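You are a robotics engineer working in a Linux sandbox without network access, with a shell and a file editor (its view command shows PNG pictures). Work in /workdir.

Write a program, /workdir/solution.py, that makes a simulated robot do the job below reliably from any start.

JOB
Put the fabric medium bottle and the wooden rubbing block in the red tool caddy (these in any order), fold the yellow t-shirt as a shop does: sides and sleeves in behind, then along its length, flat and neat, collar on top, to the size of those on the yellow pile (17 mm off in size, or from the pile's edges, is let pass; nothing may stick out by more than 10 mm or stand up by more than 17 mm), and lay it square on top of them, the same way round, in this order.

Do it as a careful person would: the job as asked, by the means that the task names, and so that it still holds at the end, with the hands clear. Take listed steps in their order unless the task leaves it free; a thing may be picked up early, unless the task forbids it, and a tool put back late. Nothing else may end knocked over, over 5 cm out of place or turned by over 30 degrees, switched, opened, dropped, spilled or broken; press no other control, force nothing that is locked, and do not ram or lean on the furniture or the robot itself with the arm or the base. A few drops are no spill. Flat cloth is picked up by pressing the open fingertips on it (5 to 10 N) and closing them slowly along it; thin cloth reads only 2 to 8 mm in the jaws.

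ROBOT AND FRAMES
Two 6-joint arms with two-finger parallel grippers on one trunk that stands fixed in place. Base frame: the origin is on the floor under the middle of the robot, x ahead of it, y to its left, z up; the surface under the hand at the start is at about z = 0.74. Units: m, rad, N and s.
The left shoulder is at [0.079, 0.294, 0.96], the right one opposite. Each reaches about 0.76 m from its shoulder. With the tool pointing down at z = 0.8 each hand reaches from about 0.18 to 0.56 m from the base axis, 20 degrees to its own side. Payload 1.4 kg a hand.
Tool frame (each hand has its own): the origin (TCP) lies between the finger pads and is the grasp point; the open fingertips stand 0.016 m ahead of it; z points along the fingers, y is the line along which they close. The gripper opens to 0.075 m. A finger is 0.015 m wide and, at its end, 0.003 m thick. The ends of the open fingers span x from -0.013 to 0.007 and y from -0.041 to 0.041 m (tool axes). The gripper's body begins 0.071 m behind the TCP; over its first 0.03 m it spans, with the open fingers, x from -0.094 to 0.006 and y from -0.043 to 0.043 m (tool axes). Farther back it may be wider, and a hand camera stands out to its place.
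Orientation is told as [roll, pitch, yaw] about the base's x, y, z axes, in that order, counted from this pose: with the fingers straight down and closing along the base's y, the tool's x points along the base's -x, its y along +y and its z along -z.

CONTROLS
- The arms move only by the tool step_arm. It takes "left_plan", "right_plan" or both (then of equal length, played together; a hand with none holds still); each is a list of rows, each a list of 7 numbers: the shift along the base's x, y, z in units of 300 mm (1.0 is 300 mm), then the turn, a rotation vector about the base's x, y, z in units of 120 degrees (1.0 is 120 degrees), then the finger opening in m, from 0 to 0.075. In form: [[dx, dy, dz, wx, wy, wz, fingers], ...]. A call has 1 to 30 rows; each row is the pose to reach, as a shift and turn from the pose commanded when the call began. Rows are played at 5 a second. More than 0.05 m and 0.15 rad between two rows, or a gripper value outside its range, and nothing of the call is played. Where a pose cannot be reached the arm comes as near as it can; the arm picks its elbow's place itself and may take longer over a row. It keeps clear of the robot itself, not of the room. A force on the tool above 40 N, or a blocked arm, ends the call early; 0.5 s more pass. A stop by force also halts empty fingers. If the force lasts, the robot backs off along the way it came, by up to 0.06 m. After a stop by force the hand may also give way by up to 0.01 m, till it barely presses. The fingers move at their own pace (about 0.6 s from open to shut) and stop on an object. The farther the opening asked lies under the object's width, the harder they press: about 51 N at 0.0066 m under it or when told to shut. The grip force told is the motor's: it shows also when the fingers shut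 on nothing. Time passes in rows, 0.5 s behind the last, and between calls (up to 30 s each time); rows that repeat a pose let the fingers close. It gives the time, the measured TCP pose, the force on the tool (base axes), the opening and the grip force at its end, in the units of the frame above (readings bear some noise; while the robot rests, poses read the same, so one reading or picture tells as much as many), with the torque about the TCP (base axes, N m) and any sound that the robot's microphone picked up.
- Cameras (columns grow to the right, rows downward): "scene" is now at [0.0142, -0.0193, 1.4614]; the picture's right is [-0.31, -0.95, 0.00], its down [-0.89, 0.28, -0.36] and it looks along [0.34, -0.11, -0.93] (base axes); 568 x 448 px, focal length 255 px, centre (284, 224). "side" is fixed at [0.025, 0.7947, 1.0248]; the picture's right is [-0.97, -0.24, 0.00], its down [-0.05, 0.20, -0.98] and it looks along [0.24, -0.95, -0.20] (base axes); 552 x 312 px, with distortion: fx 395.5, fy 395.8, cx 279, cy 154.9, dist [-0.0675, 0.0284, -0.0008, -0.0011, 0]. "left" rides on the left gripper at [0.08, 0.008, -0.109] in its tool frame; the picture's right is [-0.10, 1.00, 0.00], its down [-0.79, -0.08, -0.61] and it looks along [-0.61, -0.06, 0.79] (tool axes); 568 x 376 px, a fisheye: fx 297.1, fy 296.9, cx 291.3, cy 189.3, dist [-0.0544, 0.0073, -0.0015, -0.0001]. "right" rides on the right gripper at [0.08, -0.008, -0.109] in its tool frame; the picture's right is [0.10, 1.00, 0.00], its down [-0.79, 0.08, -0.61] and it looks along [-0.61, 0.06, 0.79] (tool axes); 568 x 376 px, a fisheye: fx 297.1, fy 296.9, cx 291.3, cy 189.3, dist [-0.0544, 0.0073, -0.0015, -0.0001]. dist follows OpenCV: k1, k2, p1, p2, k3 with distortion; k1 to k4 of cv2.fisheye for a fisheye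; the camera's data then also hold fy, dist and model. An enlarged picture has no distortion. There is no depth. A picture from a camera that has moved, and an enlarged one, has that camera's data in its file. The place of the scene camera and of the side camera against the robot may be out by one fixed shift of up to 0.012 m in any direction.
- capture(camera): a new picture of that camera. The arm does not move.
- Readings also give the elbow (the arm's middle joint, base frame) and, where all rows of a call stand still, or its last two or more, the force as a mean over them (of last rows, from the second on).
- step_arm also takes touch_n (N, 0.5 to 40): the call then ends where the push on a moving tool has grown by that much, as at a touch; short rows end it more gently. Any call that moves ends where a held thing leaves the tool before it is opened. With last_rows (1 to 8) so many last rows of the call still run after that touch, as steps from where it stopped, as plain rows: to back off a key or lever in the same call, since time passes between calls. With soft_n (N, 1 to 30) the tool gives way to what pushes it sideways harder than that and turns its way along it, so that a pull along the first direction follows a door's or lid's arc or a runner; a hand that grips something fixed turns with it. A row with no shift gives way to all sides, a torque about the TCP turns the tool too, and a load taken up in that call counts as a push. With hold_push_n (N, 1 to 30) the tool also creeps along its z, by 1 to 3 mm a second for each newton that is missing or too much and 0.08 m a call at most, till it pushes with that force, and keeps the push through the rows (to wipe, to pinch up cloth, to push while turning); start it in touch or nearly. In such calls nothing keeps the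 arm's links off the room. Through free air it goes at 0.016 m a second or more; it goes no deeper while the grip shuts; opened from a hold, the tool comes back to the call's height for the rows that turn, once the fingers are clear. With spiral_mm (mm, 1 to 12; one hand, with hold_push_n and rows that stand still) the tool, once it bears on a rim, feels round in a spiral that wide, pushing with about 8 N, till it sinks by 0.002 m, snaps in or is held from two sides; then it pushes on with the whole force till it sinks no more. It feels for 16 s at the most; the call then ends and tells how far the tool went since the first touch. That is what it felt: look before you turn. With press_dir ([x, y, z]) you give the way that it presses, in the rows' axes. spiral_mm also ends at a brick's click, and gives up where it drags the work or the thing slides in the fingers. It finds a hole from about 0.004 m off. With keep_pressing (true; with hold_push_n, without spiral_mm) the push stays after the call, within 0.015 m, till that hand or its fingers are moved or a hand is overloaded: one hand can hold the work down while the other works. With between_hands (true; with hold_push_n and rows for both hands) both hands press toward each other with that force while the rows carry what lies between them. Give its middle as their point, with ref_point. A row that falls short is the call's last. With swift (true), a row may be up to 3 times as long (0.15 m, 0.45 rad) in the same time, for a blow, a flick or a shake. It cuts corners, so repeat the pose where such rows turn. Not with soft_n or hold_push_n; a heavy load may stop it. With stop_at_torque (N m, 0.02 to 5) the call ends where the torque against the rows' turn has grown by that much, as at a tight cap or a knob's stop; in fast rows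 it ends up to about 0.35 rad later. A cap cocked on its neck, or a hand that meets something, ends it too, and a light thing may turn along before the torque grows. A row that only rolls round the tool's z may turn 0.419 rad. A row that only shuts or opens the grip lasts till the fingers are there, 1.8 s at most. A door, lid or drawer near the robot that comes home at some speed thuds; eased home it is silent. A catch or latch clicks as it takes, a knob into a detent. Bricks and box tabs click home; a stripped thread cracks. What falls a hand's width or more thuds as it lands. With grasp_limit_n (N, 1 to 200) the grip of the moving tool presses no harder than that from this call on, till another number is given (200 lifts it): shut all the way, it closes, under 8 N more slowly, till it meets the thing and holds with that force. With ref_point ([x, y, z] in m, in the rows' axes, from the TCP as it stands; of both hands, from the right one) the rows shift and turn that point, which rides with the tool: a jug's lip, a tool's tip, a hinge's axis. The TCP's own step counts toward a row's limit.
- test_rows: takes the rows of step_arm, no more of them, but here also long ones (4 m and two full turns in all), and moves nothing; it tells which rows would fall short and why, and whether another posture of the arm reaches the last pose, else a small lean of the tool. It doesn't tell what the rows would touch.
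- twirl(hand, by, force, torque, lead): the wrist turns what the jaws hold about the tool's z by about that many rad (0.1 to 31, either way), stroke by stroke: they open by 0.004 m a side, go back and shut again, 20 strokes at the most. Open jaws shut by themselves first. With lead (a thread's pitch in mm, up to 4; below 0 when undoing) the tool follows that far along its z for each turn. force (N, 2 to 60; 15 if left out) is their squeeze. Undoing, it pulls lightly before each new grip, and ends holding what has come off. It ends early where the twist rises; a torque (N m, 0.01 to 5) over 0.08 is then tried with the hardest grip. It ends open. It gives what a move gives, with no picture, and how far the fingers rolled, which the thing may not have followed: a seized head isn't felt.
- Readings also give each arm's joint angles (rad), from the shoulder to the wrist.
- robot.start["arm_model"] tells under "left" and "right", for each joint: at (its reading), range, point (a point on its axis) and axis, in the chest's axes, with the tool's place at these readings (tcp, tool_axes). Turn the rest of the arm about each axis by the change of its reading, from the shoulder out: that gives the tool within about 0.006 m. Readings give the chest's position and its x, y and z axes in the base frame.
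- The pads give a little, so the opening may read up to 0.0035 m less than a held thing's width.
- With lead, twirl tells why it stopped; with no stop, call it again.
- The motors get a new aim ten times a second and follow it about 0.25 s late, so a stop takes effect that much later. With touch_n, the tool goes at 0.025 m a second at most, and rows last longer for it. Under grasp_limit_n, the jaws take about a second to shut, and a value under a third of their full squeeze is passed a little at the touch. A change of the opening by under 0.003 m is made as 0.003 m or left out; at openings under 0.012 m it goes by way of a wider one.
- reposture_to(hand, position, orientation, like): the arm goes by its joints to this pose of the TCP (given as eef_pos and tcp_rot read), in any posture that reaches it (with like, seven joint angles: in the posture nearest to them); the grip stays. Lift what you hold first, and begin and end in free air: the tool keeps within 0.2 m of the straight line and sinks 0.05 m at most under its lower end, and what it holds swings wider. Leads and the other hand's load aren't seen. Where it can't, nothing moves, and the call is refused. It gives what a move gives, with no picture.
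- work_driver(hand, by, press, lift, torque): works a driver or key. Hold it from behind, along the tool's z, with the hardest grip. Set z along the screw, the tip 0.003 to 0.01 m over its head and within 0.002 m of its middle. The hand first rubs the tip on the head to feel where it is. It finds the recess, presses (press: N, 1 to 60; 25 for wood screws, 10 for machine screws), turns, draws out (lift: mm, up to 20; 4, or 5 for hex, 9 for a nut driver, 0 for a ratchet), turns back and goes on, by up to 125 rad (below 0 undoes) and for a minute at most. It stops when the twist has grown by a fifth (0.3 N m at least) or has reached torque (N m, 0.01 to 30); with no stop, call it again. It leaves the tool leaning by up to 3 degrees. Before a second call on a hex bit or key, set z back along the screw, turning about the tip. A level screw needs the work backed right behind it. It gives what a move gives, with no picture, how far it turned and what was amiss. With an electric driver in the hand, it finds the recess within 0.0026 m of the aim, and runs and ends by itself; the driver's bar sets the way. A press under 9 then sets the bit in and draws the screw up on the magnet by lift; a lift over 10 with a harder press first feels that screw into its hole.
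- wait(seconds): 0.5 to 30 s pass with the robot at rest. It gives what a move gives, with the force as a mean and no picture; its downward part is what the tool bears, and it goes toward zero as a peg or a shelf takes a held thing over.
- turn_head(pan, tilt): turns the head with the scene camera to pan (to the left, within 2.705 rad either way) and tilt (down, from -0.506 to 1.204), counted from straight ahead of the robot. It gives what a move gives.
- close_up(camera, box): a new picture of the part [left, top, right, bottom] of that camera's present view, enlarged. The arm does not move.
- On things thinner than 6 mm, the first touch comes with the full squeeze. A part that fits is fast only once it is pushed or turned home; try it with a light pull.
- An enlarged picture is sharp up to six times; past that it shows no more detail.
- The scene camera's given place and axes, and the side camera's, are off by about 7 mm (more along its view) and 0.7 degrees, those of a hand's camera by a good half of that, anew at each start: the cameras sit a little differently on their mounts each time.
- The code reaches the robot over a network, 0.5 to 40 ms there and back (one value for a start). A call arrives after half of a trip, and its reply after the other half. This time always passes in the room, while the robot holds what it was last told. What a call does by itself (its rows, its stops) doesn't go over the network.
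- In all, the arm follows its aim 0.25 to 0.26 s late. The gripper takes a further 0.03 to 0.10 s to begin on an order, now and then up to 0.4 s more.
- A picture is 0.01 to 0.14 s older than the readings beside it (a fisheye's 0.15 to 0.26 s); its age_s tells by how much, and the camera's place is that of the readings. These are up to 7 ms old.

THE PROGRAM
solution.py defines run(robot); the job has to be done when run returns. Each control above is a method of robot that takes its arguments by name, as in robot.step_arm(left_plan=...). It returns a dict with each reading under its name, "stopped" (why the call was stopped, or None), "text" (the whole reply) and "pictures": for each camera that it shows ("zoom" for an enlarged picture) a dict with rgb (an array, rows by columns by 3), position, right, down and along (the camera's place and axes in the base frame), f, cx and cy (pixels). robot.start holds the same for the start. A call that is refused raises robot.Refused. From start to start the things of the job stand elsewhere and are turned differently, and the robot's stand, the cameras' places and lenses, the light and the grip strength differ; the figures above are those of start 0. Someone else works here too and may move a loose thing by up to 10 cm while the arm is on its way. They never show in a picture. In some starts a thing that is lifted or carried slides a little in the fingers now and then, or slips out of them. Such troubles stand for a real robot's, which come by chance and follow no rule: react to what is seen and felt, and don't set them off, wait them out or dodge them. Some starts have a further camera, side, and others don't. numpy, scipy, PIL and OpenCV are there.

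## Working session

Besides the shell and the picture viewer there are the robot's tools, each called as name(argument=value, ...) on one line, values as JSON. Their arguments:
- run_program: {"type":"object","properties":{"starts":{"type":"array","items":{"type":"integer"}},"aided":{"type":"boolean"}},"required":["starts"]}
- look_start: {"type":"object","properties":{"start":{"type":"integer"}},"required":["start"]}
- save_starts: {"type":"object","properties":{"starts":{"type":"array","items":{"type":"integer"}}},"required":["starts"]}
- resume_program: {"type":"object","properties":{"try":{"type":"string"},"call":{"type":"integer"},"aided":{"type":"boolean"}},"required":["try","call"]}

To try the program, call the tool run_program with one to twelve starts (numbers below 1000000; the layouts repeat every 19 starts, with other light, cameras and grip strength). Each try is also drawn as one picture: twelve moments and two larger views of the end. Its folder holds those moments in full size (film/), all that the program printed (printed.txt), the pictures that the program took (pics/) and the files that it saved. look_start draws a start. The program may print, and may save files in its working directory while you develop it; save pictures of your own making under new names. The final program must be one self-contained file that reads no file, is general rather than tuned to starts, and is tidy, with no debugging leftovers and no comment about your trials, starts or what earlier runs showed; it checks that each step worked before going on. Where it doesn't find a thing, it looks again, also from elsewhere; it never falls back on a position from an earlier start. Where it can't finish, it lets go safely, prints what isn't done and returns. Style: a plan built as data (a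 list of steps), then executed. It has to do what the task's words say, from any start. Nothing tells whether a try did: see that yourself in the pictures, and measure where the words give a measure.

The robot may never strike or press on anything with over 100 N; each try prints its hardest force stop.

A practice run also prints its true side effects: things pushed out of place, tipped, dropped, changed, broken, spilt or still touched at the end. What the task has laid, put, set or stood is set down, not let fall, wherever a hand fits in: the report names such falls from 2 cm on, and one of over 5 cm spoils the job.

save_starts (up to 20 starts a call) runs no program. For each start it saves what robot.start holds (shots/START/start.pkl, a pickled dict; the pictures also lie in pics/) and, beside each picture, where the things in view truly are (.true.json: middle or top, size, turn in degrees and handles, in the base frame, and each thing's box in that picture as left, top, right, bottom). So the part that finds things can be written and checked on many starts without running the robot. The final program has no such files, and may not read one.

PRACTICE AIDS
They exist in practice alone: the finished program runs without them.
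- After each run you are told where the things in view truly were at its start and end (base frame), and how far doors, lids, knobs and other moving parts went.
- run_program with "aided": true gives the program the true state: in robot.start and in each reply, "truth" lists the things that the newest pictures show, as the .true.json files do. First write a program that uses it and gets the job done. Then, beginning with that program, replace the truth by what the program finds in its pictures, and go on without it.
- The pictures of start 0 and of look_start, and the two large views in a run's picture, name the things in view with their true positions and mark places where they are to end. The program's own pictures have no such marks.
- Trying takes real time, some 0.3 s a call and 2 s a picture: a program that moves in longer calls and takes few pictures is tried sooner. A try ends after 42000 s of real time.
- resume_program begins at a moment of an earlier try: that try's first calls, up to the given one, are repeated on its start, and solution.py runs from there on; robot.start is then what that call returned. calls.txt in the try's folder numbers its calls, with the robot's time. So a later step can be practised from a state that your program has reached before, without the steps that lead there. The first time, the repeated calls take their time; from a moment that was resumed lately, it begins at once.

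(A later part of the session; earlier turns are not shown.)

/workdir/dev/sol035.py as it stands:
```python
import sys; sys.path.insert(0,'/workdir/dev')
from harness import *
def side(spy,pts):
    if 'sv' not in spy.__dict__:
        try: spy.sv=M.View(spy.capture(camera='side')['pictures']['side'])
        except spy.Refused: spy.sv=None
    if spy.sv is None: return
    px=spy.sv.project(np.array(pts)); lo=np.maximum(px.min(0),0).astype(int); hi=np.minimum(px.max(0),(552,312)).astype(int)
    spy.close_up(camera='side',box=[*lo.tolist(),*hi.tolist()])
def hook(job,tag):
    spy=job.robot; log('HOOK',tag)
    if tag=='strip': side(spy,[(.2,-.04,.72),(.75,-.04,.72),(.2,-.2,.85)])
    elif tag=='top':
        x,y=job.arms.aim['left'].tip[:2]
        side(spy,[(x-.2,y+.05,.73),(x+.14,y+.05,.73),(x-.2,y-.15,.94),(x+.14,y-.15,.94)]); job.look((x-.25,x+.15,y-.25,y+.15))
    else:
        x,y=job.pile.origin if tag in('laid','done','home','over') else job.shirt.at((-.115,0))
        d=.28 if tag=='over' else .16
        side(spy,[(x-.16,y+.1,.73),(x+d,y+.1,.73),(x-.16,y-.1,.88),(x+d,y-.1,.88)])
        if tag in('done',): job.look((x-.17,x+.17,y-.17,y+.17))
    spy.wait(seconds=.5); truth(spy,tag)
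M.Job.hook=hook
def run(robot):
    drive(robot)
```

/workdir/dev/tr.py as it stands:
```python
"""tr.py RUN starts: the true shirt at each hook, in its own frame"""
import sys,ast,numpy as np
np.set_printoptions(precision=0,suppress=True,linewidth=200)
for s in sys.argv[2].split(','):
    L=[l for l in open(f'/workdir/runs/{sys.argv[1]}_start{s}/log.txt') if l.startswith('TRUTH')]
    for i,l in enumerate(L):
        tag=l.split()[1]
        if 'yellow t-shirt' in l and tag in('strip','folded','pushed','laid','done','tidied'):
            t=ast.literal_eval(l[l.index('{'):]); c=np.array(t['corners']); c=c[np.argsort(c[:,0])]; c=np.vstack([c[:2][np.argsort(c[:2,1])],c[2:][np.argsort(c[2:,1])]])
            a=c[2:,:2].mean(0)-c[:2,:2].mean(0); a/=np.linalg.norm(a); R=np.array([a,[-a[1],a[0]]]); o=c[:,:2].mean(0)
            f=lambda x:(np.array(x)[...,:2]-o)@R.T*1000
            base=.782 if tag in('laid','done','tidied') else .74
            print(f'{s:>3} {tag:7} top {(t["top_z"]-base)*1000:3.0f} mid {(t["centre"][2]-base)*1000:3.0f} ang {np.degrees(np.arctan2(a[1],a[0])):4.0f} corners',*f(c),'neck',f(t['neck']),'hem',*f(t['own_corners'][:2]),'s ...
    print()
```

View /workdir/dev/t1.png

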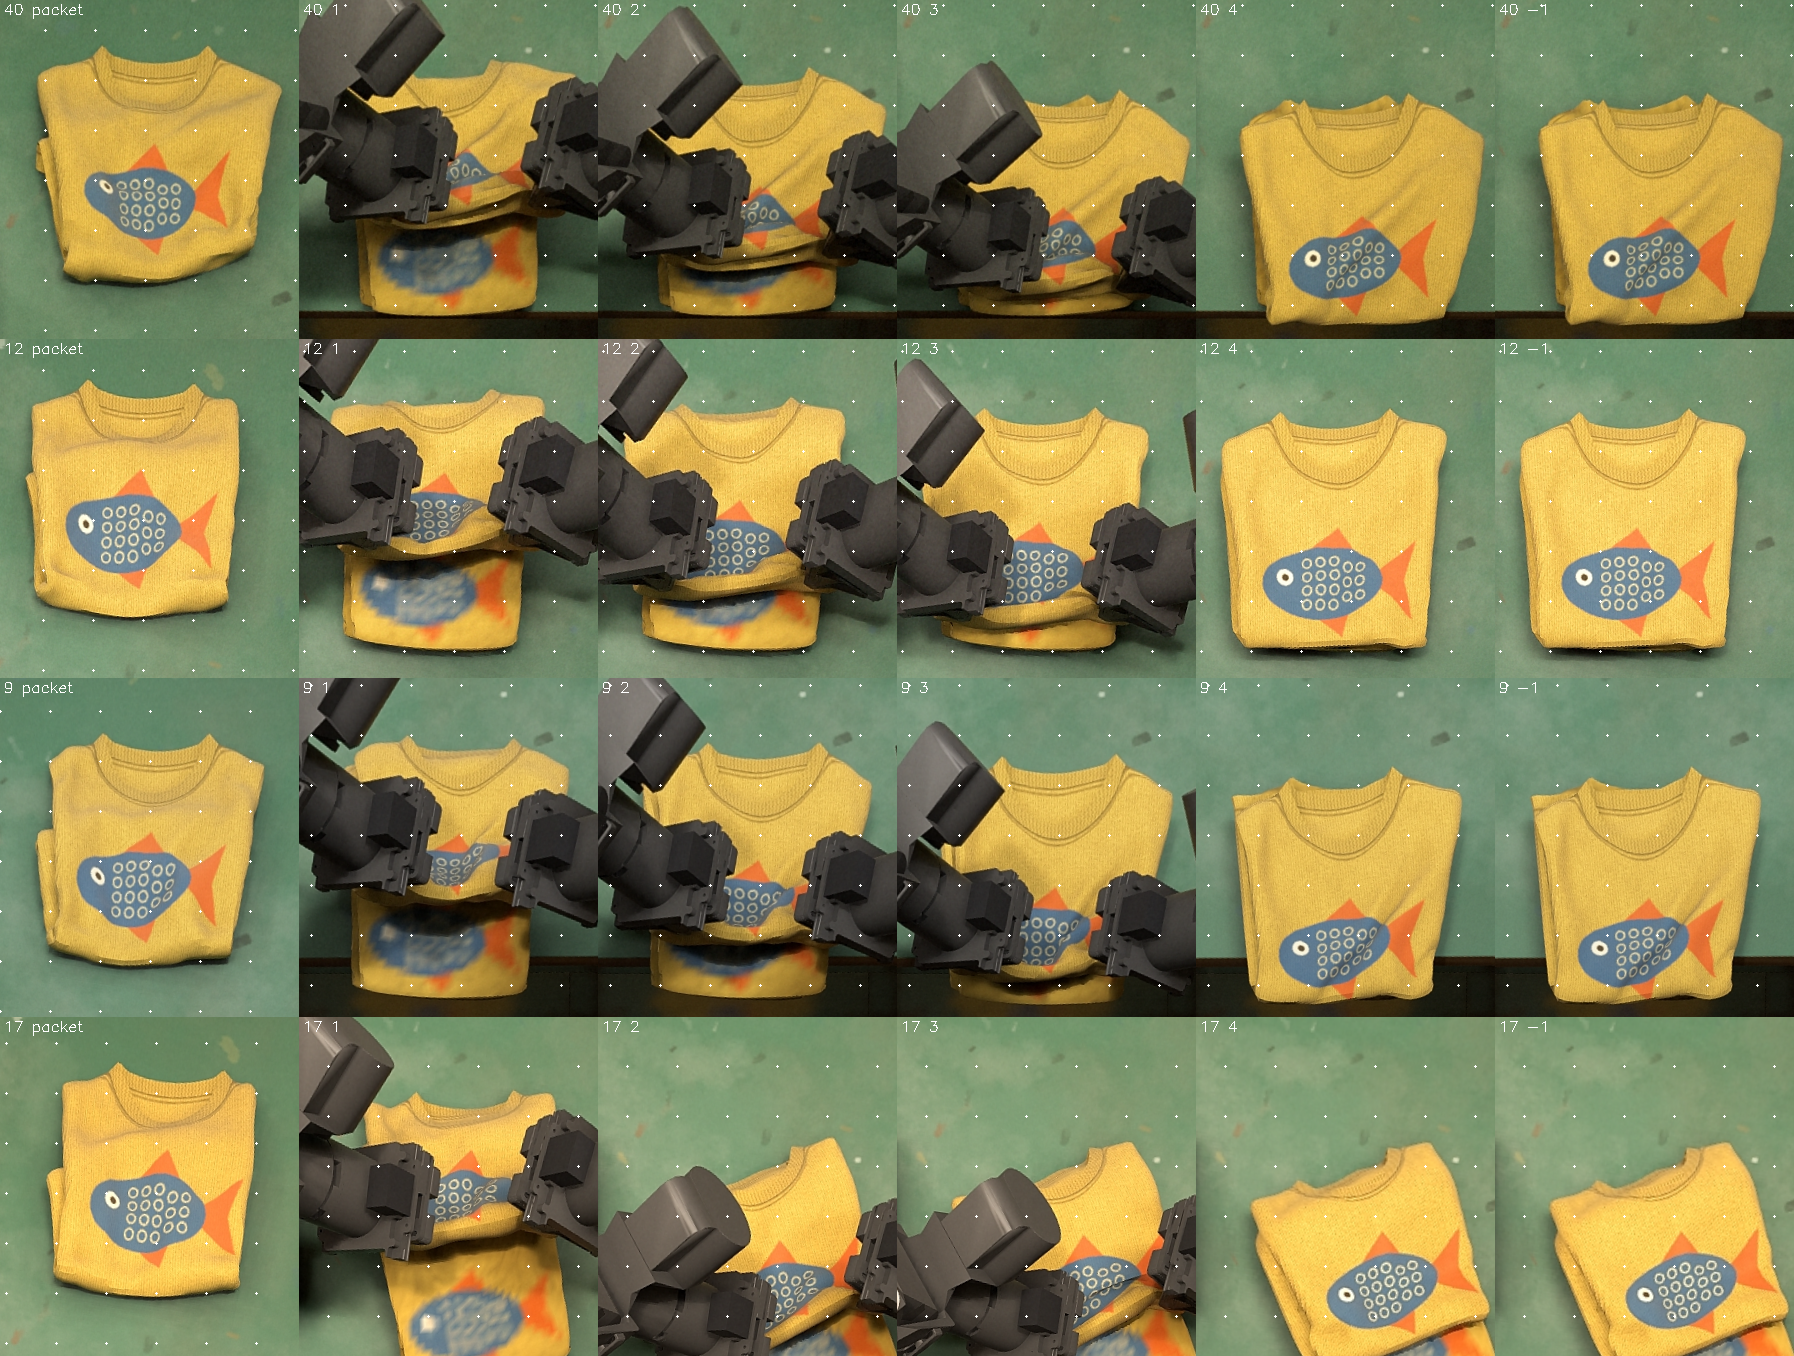

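View /workdir/dev/t.png

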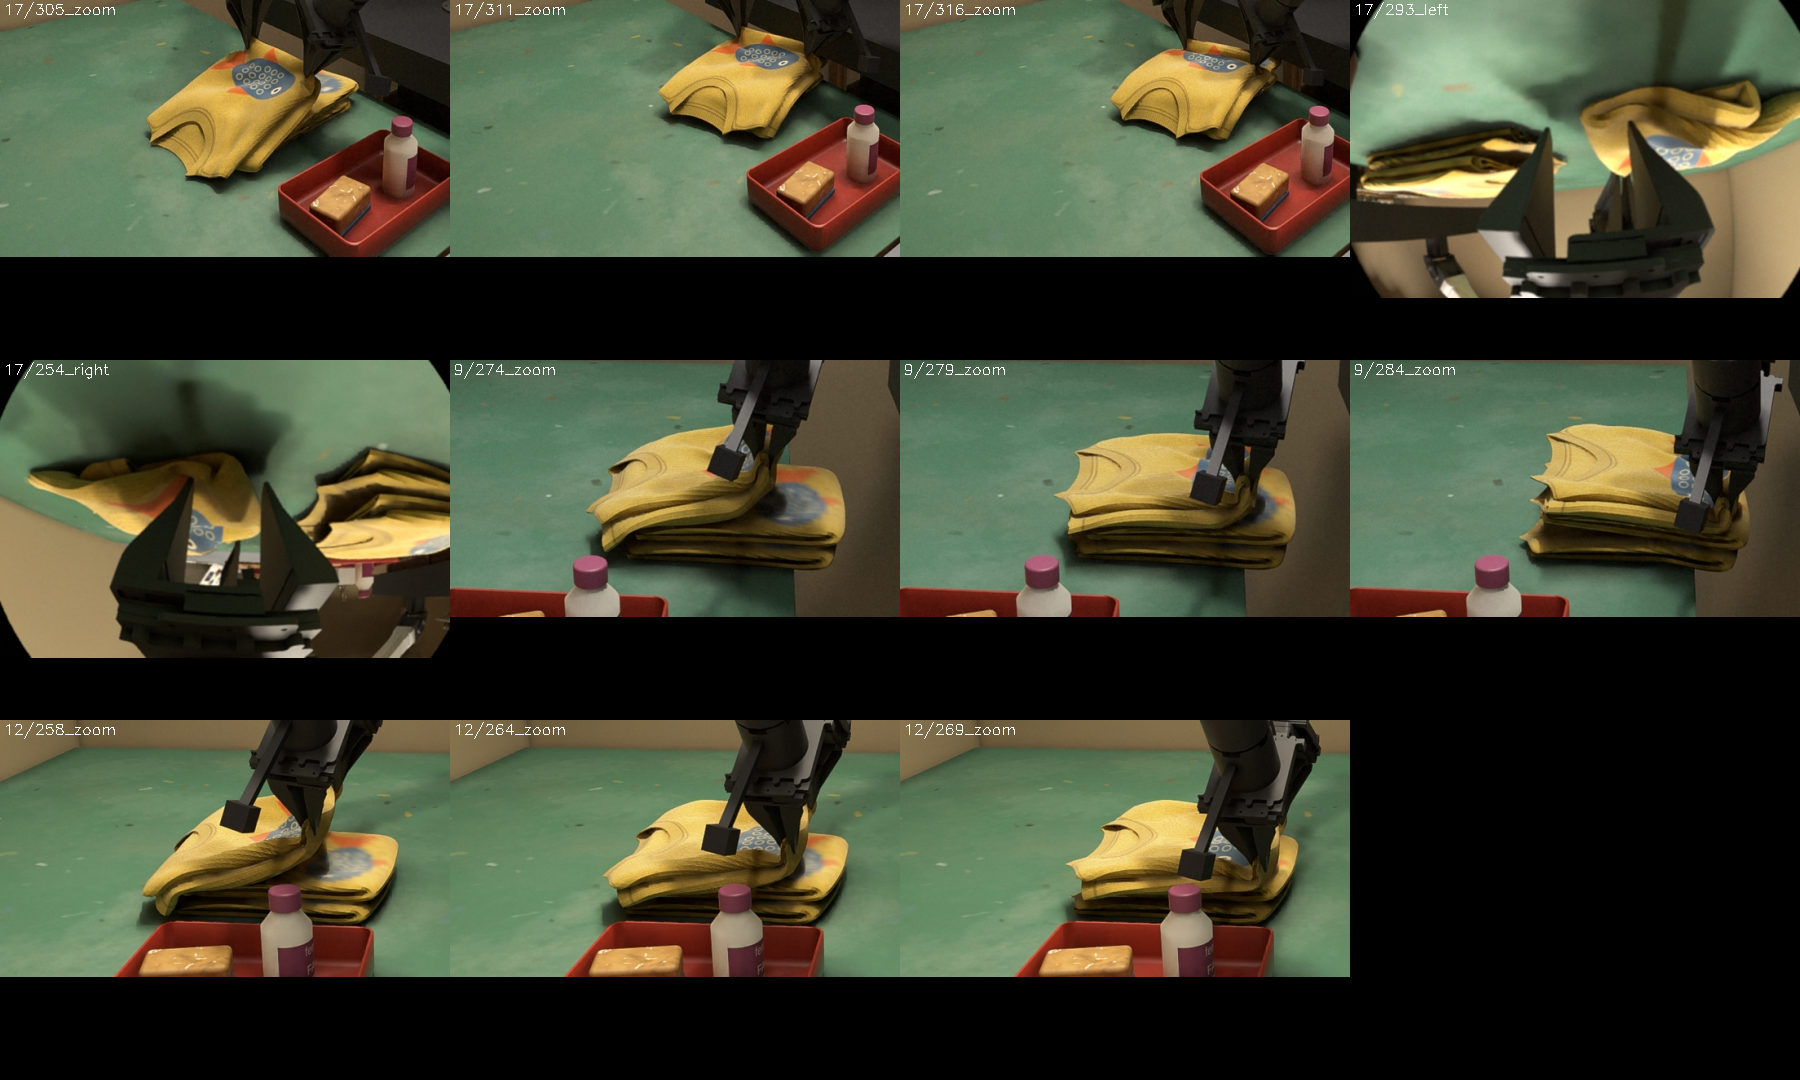

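```bash
cd /workdir; python3 dev/tr.py 036 10,7,28,4,40 | grep -v pushed; python3 dev/tr.py 035 10,12,18,2,4,7 | grep -v "pushed\| top  *top"; diff <(cat dev/src_035/f_fold.py) <(cat dev/src_036/f_fold.py) | head -120; tail -8 dev/sol035.py 2>/dev/null
```

```text
 10 strip   top  20 mid   7 ang   -5 corners [-211.  -83.] [-210.   83.] [213. -87.] [207.  87.] neck [217.  -1.] hem [-210.   25.] [-206.  -11.] slv [130.  67.] [140. -60.]
 10 folded  top  39 mid  15 ang   -0 corners [-99. -85.] [-105.   85.] [ 99. -87.] [105.  87.] neck [108.   0.] hem [-45.  36.] [-47.   2.] slv [26. 66.] [ 29. -53.]
 10 done    top  31 mid  10 ang    3 corners [-101.  -84.] [-107.   84.] [102. -88.] [106.  88.] neck [110.  -2.] hem [85. 25.] [ 93. -24.] slv [47. 61.] [ 33. -55.]

  7 strip   top  24 mid   7 ang   -4 corners [-216.  -89.] [-207.   89.] [217. -80.] [206.  80.] neck [214.  -9.] hem [-209.   27.] [-215.  -27.] slv [119.  74.] [132. -65.]
  7 folded  top  37 mid  14 ang   -6 corners [-101.  -82.] [-112.   82.] [105. -83.] [108.  83.] neck [110.  -7.] hem [-54.  22.] [-58. -27.] slv [19. 78.] [ 27. -60.]
  7 done    top  31 mid  10 ang    1 corners [-106.  -83.] [-102.   83.] [108. -84.] [101.  84.] neck [107.  -5.] hem [85. 22.] [ 90. -30.] slv [29. 68.] [ 30. -65.]

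 28 strip   top  29 mid   7 ang   -5 corners [-209.  -83.] [-209.   83.] [219. -79.] [199.  79.] neck [214.  -8.] hem [-209.   49.] [-204.   -0.] slv [129.  76.] [130. -56.]
 28 folded  top  40 mid  14 ang   -7 corners [-106.  -85.] [-105.   85.] [113. -83.] [98. 83.] neck [110. -15.] hem [-28.  38.] [-9.  3.] slv [29. 68.] [ 25. -57.]
 28 done    top  30 mid  11 ang   -5 corners [-105.  -79.] [-101.   79.] [112. -91.] [95. 91.] neck [111.  -5.] hem [90. 35.] [ 95. -25.] slv [40. 60.] [ 32. -54.]

  4 strip   top  22 mid   7 ang   -5 corners [-210.  -86.] [-210.   86.] [215. -84.] [204.  84.] neck [215.  -6.] hem [-211.   21.] [-211.  -25.] slv [124.  68.] [129. -73.]
  4 folded  top  39 mid  12 ang   -9 corners [-97. -83.] [-121.   83.] [112. -84.] [106.  84.] neck [115.  -4.] hem [-57.  37.] [-52.  -8.] slv [26. 66.] [ 29. -68.]

 40 strip   top  23 mid   6 ang   -7 corners [-209.  -87.] [-213.   87.] [218. -79.] [204.  79.] neck [215.   1.] hem [-216.   39.] [-206.  -14.] slv [128.  70.] [124. -66.]
 40 folded  top  42 mid  15 ang   -7 corners [-91. -88.] [-104.   88.] [101. -81.] [94. 81.] neck [104.   4.] hem [-76.  22.] [-58. -33.] slv [14. 70.] [ 16. -61.]
 40 done    top  32 mid  10 ang   -4 corners [-90. -88.] [-108.   88.] [ 97. -92.] [102.  92.] neck [99. 28.] hem [101.  36.] [103. -28.] slv [32. 70.] [ 21. -49.]

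 10 strip   top  25 mid   7 ang   -6 corners [-212.  -83.] [-212.   83.] [215. -74.] [208.  74.] neck [215.  -4.] hem [-212.   27.] [-208.  -13.] slv [126.  64.] [137. -58.]
 10 folded  top  42 mid  14 ang    5 corners [-96. -86.] [-96.  86.] [103. -86.] [90. 86.] neck [ 94. -31.] hem [16. 12.] [ 17. -34.] slv [42. 24.] [ 47. -49.]
 10 laid    top  37 mid  11 ang   -2 corners [-87. -84.] [-96.  84.] [ 92. -96.] [91. 96.] neck [92. 13.] hem [97. 31.] [ 98. -38.] slv [45. 38.] [ 46. -21.]
 10 done    top  38 mid  11 ang   -2 corners [-92. -79.] [-106.   79.] [100. -96.] [98. 96.] neck [100.  13.] hem [104.  31.] [106. -38.] slv [52. 37.] [ 54. -21.]

 12 strip   top  23 mid   7 ang   -7 corners [-210.  -84.] [-222.   84.] [212. -76.] [220.  76.] neck [211.  20.] hem [-224.   34.] [-202.   -3.] slv [133.  66.] [121. -59.]
 12 folded  top  40 mid  14 ang   -2 corners [-89. -78.] [-109.   78.] [ 103. -100.] [ 96. 100.] neck [112.  -1.] hem [-7. 40.] [35. -2.] slv [41. 45.] [ 37. -36.]
 12 laid    top  36 mid  10 ang   15 corners [-89. -76.] [-85.  76.] [ 102. -102.] [ 72. 102.] neck [106.   1.] hem [83. 52.] [ 90. -20.] slv [50. 36.] [ 41. -39.]
 12 done    top  40 mid   9 ang   15 corners [-80. -79.] [-107.   79.] [ 109. -101.] [ 78. 101.] neck [112.   6.] hem [89. 55.] [ 97. -17.] slv [56. 39.] [ 47. -37.]

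 18 strip   top  25 mid   7 ang   -3 corners [-213.  -94.] [-205.   94.] [211. -83.] [206.  83.] neck [218.  -6.] hem [-204.   39.] [-214.  -37.] slv [115.  75.] [123. -42.]
 18 folded  top  42 mid  14 ang    4 corners [-88. -87.] [-98.  87.] [  94. -100.] [ 92. 100.] neck [103. -19.] hem [17. 40.] [  4. -46.] slv [10. 52.] [ 54. -20.]
 18 laid    top  39 mid  11 ang   -0 corners [-91. -85.] [-85.  85.] [  96. -103.] [ 81. 103.] neck [96. -5.] hem [84. 46.] [103. -51.] slv [ 7. 51.] [ 48. -13.]
 18 done    top  36 mid  10 ang    1 corners [-89. -83.] [-104.   83.] [ 102. -105.] [ 91. 105.] neck [103.  -5.] hem [92. 47.] [109. -53.] slv [17. 52.] [ 55. -12.]

  2 strip   top  21 mid   7 ang   -6 corners [-212.  -84.] [-206.   84.] [214. -87.] [203.  87.] neck [218.  -9.] hem [-201.   13.] [-210.  -23.] slv [118.  68.] [143. -62.]
  2 folded  top  41 mid  15 ang   -2 corners [-93. -86.] [-102.   86.] [102. -97.] [93. 97.] neck [108. -17.] hem [ 4. 17.] [  4. -21.] slv [ 9. 12.] [ 64. -39.]
  2 laid    top  38 mid  13 ang   -5 corners [-84. -81.] [-107.   81.] [ 93. -88.] [98. 88.] neck [76. 44.] hem [92. 15.] [100. -29.] slv [31. 10.] [59. 11.]
  2 done    top  43 mid  12 ang   -4 corners [-102.  -83.] [-100.   83.] [ 97. -87.] [105.  87.] neck [81. 43.] hem [98. 14.] [105. -29.] slv [35.  9.] [62. 10.]

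  4 strip   top  22 mid   6 ang   -6 corners [-209.  -86.] [-208.   86.] [215. -84.] [202.  84.] neck [215.  -5.] hem [-209.   18.] [-204.  -15.] slv [130.  67.] [122. -62.]
  4 folded  top  46 mid  13 ang   -7 corners [-82. -84.] [-124.   84.] [105. -87.] [100.  87.] neck [111.  -2.] hem [48. 61.] [29.  8.] slv [22. 64.] [ 25. -65.]
  4 laid    top  48 mid  20 ang    2 corners [-86. -82.] [-104.   82.] [ 98. -88.] [92. 88.] neck [103.  -3.] hem [48. 68.] [ 83. -41.] slv [24. 65.] [ 20. -61.]
  4 done    top  36 mid  10 ang    3 corners [-92. -79.] [-119.   79.] [111. -89.] [100.  89.] neck [113.  -1.] hem [64. 65.] [ 98. -46.] slv [40. 63.] [ 35. -61.]


92c92,93
< TRAILING = {"left": -30, "right": 0}
---
> # For each hand: how much farther it goes before it turns back, and how it leans as it does.
> TURNING, TRAILING = {"left": 0.008, "right": 0.024}, {"left": -30, "right": 0}
156,157c157,158
<         ways[hand] += [Pose(raised(crease.at((HEM_POINT[0] + u, -aside)), CLOTH_Z + height), lean, 0.0)
<                        for aside, height in ZIGZAG]
---
>         ways[hand] += [Pose(raised(crease.at((HEM_POINT[0] + u, -aside - TURNING[hand] * (aside > 0.19))), CLOTH_Z + height),
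>                             lean, 0.0) for aside, height in ZIGZAG]
172c173
< STRIP_THICKNESS, PACKET_THICKNESS = 0.011, 0.024
---
> STRIP_THICKNESS, PACKET_THICKNESS = 0.011, 0.026
196,208d196
< def find_collar(view, guess, z):
<     """The point between the collar's tips, which lie at height z near the origin of a frame."""
<     patches = cloth_patches(view, box_round(guess.origin, 0.13), [z], 0.002)
<     if not patches:
<         raise Trouble("the collar is not in view")
<     points = np.vstack(patches)
<     for _ in range(2):
<         u, v = guess.local(points).T
<         tips = [points[np.where((abs(side * v - 0.055) < 0.028) & (u < 0.07), u, -1).argmax()] for side in (1, -1)]
<         guess = Frame(np.mean(tips, 0), guess.angle)
<     return guess.origin
< 
< 
257c245
< FOLD_FROM_COLLAR, PINCH_ASIDE = 0.222, 0.055
---
> FOLD_FROM_COLLAR, PINCH_ASIDE = 0.225, 0.06
260,264c248,252
< # The way of the held fold as (distance toward the collar, height): up and on till the hem stands on
< # its edge, then back, which tips the hem over. Both ends stay on the table, and so the sides stay in.
< TUCKING = [(0.005, 0.035), (0.06, 0.115), (0.135, 0.162), (0.06, 0.152), (-0.1, 0.15), (-0.135, 0.1), (-0.15, 0.06)]
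< # The last steps of the way as (length, height); before each, the collar half is turned into line.
< ALIGNING = [(0.018, 0.035), (0.017, 0.016)]
---
> # The way of the held fold as (distance from its farthest or nearest place, height): up and on, which draws the hem
> # after it, then back over the hem half. It stays low, so that the sides and sleeves stay in.
> RISING = [(-0.03, 0.065), (0.0, 0.1)]
> TUCKING = [(0.075, 0.1), (0.037, 0.06), (0.012, 0.03), (0.0, 0.018)]
> FOLD_RANGE, FOLD_ADVANCE = (0.262, 0.525), 0.06
279,294d266
< def follow_collar(job, held, z):
<     """Sets the frame of the held shirt by where the hands are and where its collar is seen, at height z."""
<     grip = np.mean(list(held.values()), 0)
<     hands = np.mean([job.arms.measured(hand).tip[:2] for hand in HANDS], 0)
<     guess = Frame(hands, job.shirt.angle).shifted(job.marks[0] - grip - (RIDGE, 0))
<     collar = find_collar(job.look(box_round(guess.origin, 0.14)), guess, z)
<     job.shirt = frame_through([job.marks[0], grip], [collar, hands])
< 
< 
< def draw_to(job, goal, z):
<     """Moves the hands, at height z, as the held shirt has to move to lie at goal."""
<     carry_cloth(job, {hand: [replace(aim, tip=raised(goal.at(job.shirt.local(aim.tip)), z))]
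<                       for hand, aim in job.arms.aim.items()}, 0.012)
<     job.shirt = goal
< 
< 
296c268
<     """Lifts the middle of the shirt and lays the collar half over the hem half."""
---
>     """Lifts the middle of the shirt and lays the collar half over the hem half, whose end is left curled under."""
299c271
<     strip, held = job.shirt, pinch_across(job, -FOLD_FROM_COLLAR, outline, FOUR_PLIES)
---
>     held = pinch_across(job, -FOLD_FROM_COLLAR, outline, FOUR_PLIES)
301,303c273,278
<     ways = {hand: [held_pose(hand, strip.at((u - FOLD_FROM_COLLAR, held[hand][1] + 0.002 * side)), CLOTH_Z + height)
<                    for u, height in TUCKING] for hand, side in SIDES.items()}
<     carry_cloth(job, {hand: way[:3] for hand, way in ways.items()}, 0.03)
---
>     fold = job.shirt.shifted((-FOLD_FROM_COLLAR, 0))
>     nearest = max(FOLD_RANGE[0], job.table_edge - 0.005) - fold.origin[0]
>     farthest = np.clip(FOLD_RANGE[1] - fold.origin[0], 0.0, FOLD_ADVANCE)
>     way = [(0.0, 0.03)] + [(max(farthest + u, 0.0), height) for u, height in RISING] + [(nearest + u, height) for u, height in TUCKING]
>     carry_cloth(job, {hand: [held_pose(hand, fold.at((u, held[hand][1] + 0.002 * side)), CLOTH_Z + height) for u, height in way]
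>                       for hand, side in SIDES.items()}, 0.03)
305,310c280,281
<     carry_cloth(job, {hand: way[3:] for hand, way in ways.items()}, 0.03)
<     for step, height in ALIGNING:
<         follow_collar(job, held, CLOTH_Z + 0.003)
<         print("ALIGN", strip.local(job.shirt.origin), job.shirt.angle - strip.angle)
<         draw_to(job, strip.shifted((strip.local(job.shirt.origin)[0] - step, 0)), CLOTH_Z + height)
<     let_go(job, HANDS, -strip.axes[0])
---
>     job.shirt = job.shirt.shifted((nearest - RIDGE, 0))
>     let_go(job, HANDS, -fold.axes[0])
316,318c287,289
< PILE_SPOTS, PILE_PRESS = [(0, 0), (-0.03, 0.015), (-0.05, 0.03)], 9
< PACKET_SPOTS, PACKET_PRESS = [(-0.12, 0), (-0.135, 0), (-0.15, 0)], 5
< WORKING_ANGLE, WORKING_GAP = -3.0, 0.025
---
> PILE_SPOTS, PILE_PRESS = [(0, 0), (-0.03, 0.015), (-0.05, 0.03)], 12
> PACKET_SPOTS, PACKET_PRESS = [(-0.125, 0), (-0.138, 0), (-0.15, 0)], 5
> WORKING_ANGLE, WORKING_GAP = -3.0, 0.02
384,387c355,360
< FOLD_PINCH = 0.026
< # The way of the held fold as (distance short of where it is thought to end, height over the pile, tilt of the
< # hands), in stretches. It runs so high that the shirt's ends climb the pile's edge without pushing it along.
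< DRAWING = [[(0.215, 0.055, 15), (0.17, 0.09, 15), (0.1, 0.09, 15)], [(0.06, 0.09, 15), (0.035, 0.065, 8)], [(0.012, 0.024, 0)]]
---
> # How far from the fold it is pinched, and how far the fold ends up behind the hands.
> FOLD_PINCH, FOLD_OVERRUN = 0.026, 0.02
> # The way of the held fold as (distance short of its end, height over the pile, tilt of the hands), in stretches. The
> # first runs so high that the shirt's ends climb the pile's edge without pushing it along; the others steer the collar.
> DRAWING = [[(0.21, 0.045, 15), (0.17, 0.068, 15), (0.085, 0.068, 15), (0.05, 0.055, 5)], [(0.022, 0.035, 0)], [(0.0, 0.016, 0)]]
> MOST_STEER = 6.0
402a376,386
> def collar_aside(job, pile_end, short):
>     """Looks where the pile is now, and returns how far to the left of its place on it the held shirt's collar is."""
>     view = pile_view(job)
>     fit = fit_outline(view, job.pile, pile_end, least=60)
>     job.set_pile(fit[0] if fit else job.pile, PILE_Z)
>     goal = job.pile.shifted(job.marks[0] + (job.packet_length / 2 + short, 0))
>     collar = find_neck(view, goal.shifted((0.012, 0)), PILE_Z + 0.012)
>     print("LAY", job.pile, collar is not None and goal.local(collar))
        x,y=job.pile.origin if tag in('laid','done','home','over') else job.shirt.at((-.115,0))
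        d=.28 if tag=='over' else .16
        side(spy,[(x-.16,y+.1,.73),(x+d,y+.1,.73),(x-.16,y-.1,.88),(x+d,y-.1,.88)])
        if tag in('done',): job.look((x-.17,x+.17,y-.17,y+.17))
    spy.wait(seconds=.5); truth(spy,tag)
M.Job.hook=hook
def run(robot):
    drive(robot)
```

```bash
cd /workdir; grep -h -B3 "leant" runs/037_start40/log.txt runs/036_start40/log.txt runs/035_start2/log.txt | cut -c1-170; grep -h "TRUTH over pile \|TRUTH (last seen) pile0\|TRUTH over pile0" runs/037_start17/log.txt | uniq | cut -c1-150; grep -h "^TRUTH (last seen) pile" runs/037_start40/log.txt | uniq | cut -c1-120
```

```text
===== 5 fold the sides and sleeves in behind
#108 t=128.4 rt=997 move<carry_cloth n=22 L p=[0.3075 0.0123 1.1053] e=[10  0  1] lean=[ -6  22 -15] F=[-1.1, 5.1, -8.3] w=0.0029 g=51.6
#108 t=128.4 rt=997 move<carry_cloth n=22 R p=[ 0.6639 -0.0172  1.0877] e=[ -6   3 -16] lean=[-3 68 21] F=[8.9, 6.2, 6.0] w=0.0034 g=50.5
    ! None ['the left forearm leant on something, up to 10 N']
--
===== 5 fold the sides and sleeves in behind
#110 t=130.3 rt=1114 move<carry_cloth n=21 L p=[0.3087 0.0187 1.099 ] e=[8 1 1] lean=[ -3  16 -18] F=[0.8, -0.3, -3.5] w=0.004 g=8.6
#110 t=130.3 rt=1114 move<carry_cloth n=21 R p=[ 0.6748 -0.0128  1.088 ] e=[ -2   2 -10] lean=[ 0 73 16] F=[-7.6, -4.8, -3.6] w=0.0047 g=7.3
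    ! None ['the left forearm leant on something, up to 18 N']
--
#116 t=139.2 rt=2963 move<carry_cloth n=27 R p=[ 0.6535 -0.311   0.913 ] e=[-3 -2 -2] lean=[-11  36   3] F=[-2.3, -0.6, 1.6] w=0.0036 g=50.9
#118 t=144.4 rt=3240 move<carry_cloth n=21 L p=[ 0.3007 -0.0551  0.7502] e=[ 6  5 -5] lean=[ -3  -4 -29] F=[4.4, -3.6, -2.8] w=0.0031 g=50.0
#118 t=144.4 rt=3240 move<carry_cloth n=21 R p=[ 0.6759 -0.0939  0.7553] e=[ 0 -1  0] lean=[-10  42   8] F=[-1.7, -1.3, 5.6] w=0.0037 g=51.3
    ! None ['the left forearm leant on something, up to 9 N']
TRUTH (last seen) pile0 {'centre': [0.337, -0.636, 0.75], 'yaw': -88.0, 'tilt': 0}
TRUTH (last seen) pile0 {'centre': [0.359, -0.094, 0.75], 'yaw': -94.0, 'tilt': 0}
TRUTH over pile {'centre': [0.298, -0.099, 0.771], 'yaw': -80.0, 'tilt': 0}
TRUTH over pile0 {'centre': [0.324, -0.099, 0.75], 'yaw': -85.0, 'tilt': 0}
TRUTH over pile {'centre': [0.254, -0.117, 0.771], 'yaw': -68.0, 'tilt': 0}
TRUTH over pile0 {'centre': [0.28, -0.112, 0.75], 'yaw': -73.0, 'tilt': 0}
TRUTH over pile {'centre': [0.254, -0.117, 0.771], 'yaw': -68.0, 'tilt': 0}
TRUTH over pile0 {'centre': [0.28, -0.112, 0.75], 'yaw': -73.0, 'tilt': 0}
TRUTH (last seen) pile {'centre': [0.425, -0.682, 0.771], 'yaw': -87.0, 'tilt': 0}
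TRUTH (last seen) pile0 {'centre': [0.436, -0.676, 0.75], 'yaw': -90.0, 'tilt': 0}
TRUTH (last seen) pile {'centre': [0.425, -0.682, 0.771], 'yaw': -87.0, 'tilt': 0}
TRUTH (last seen) pile0 {'centre': [0.436, -0.676, 0.75], 'yaw': -90.0, 'tilt': 0}
TRUTH (last seen) pile {'centre': [0.425, -0.682, 0.771], 'yaw': -87.0, 'tilt': 0}
TRUTH (last seen) pile0 {'centre': [0.436, -0.676, 0.75], 'yaw': -90.0, 'tilt': 0}
TRUTH (last seen) pile {'centre': [0.425, -0.682, 0.771], 'yaw': -87.0, 'tilt': 0}
TRUTH (last seen) pile0 {'centre': [0.436, -0.676, 0.75], 'yaw': -90.0, 'tilt': 0}
TRUTH (last seen) pile {'centre': [0.425, -0.682, 0.771], 'yaw': -87.0, 'tilt': 0}
TRUTH (last seen) pile0 {'centre': [0.436, -0.676, 0.75], 'yaw': -90.0, 'tilt': 0}
TRUTH (last seen) pile {'centre': [0.425, -0.682, 0.771], 'yaw': -87.0, 'tilt': 0}
TRUTH (last seen) pile0 {'centre': [0.436, -0.676, 0.75], 'yaw': -90.0, 'tilt': 0}
TRUTH (last seen) pile {'centre': [0.425, -0.682, 0.771], 'yaw': -87.0, 'tilt': 0}
TRUTH (last seen) pile0 {'centre': [0.436, -0.676, 0.75], 'yaw': -90.0, 'tilt': 0}
TRUTH (last seen) pile {'centre': [0.425, -0.682, 0.771], 'yaw': -87.0, 'tilt': 0}
TRUTH (last seen) pile0 {'centre': [0.436, -0.676, 0.75], 'yaw': -90.0, 'tilt': 0}
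TRUTH (last seen) pile {'centre': [0.352, -0.156, 0.771], 'yaw': -87.0, 'tilt': 0}
TRUTH (last seen) pile0 {'centre': [0.364, -0.151, 0.75], 'yaw': -90.0, 'tilt': 0}
TRUTH (last seen) pile {'centre': [0.347, -0.157, 0.771], 'yaw': -87.0, 'tilt': 0}
TRUTH (last seen) pile0 {'centre': [0.363, -0.151, 0.75], 'yaw': -90.0, 'tilt': 0}
```

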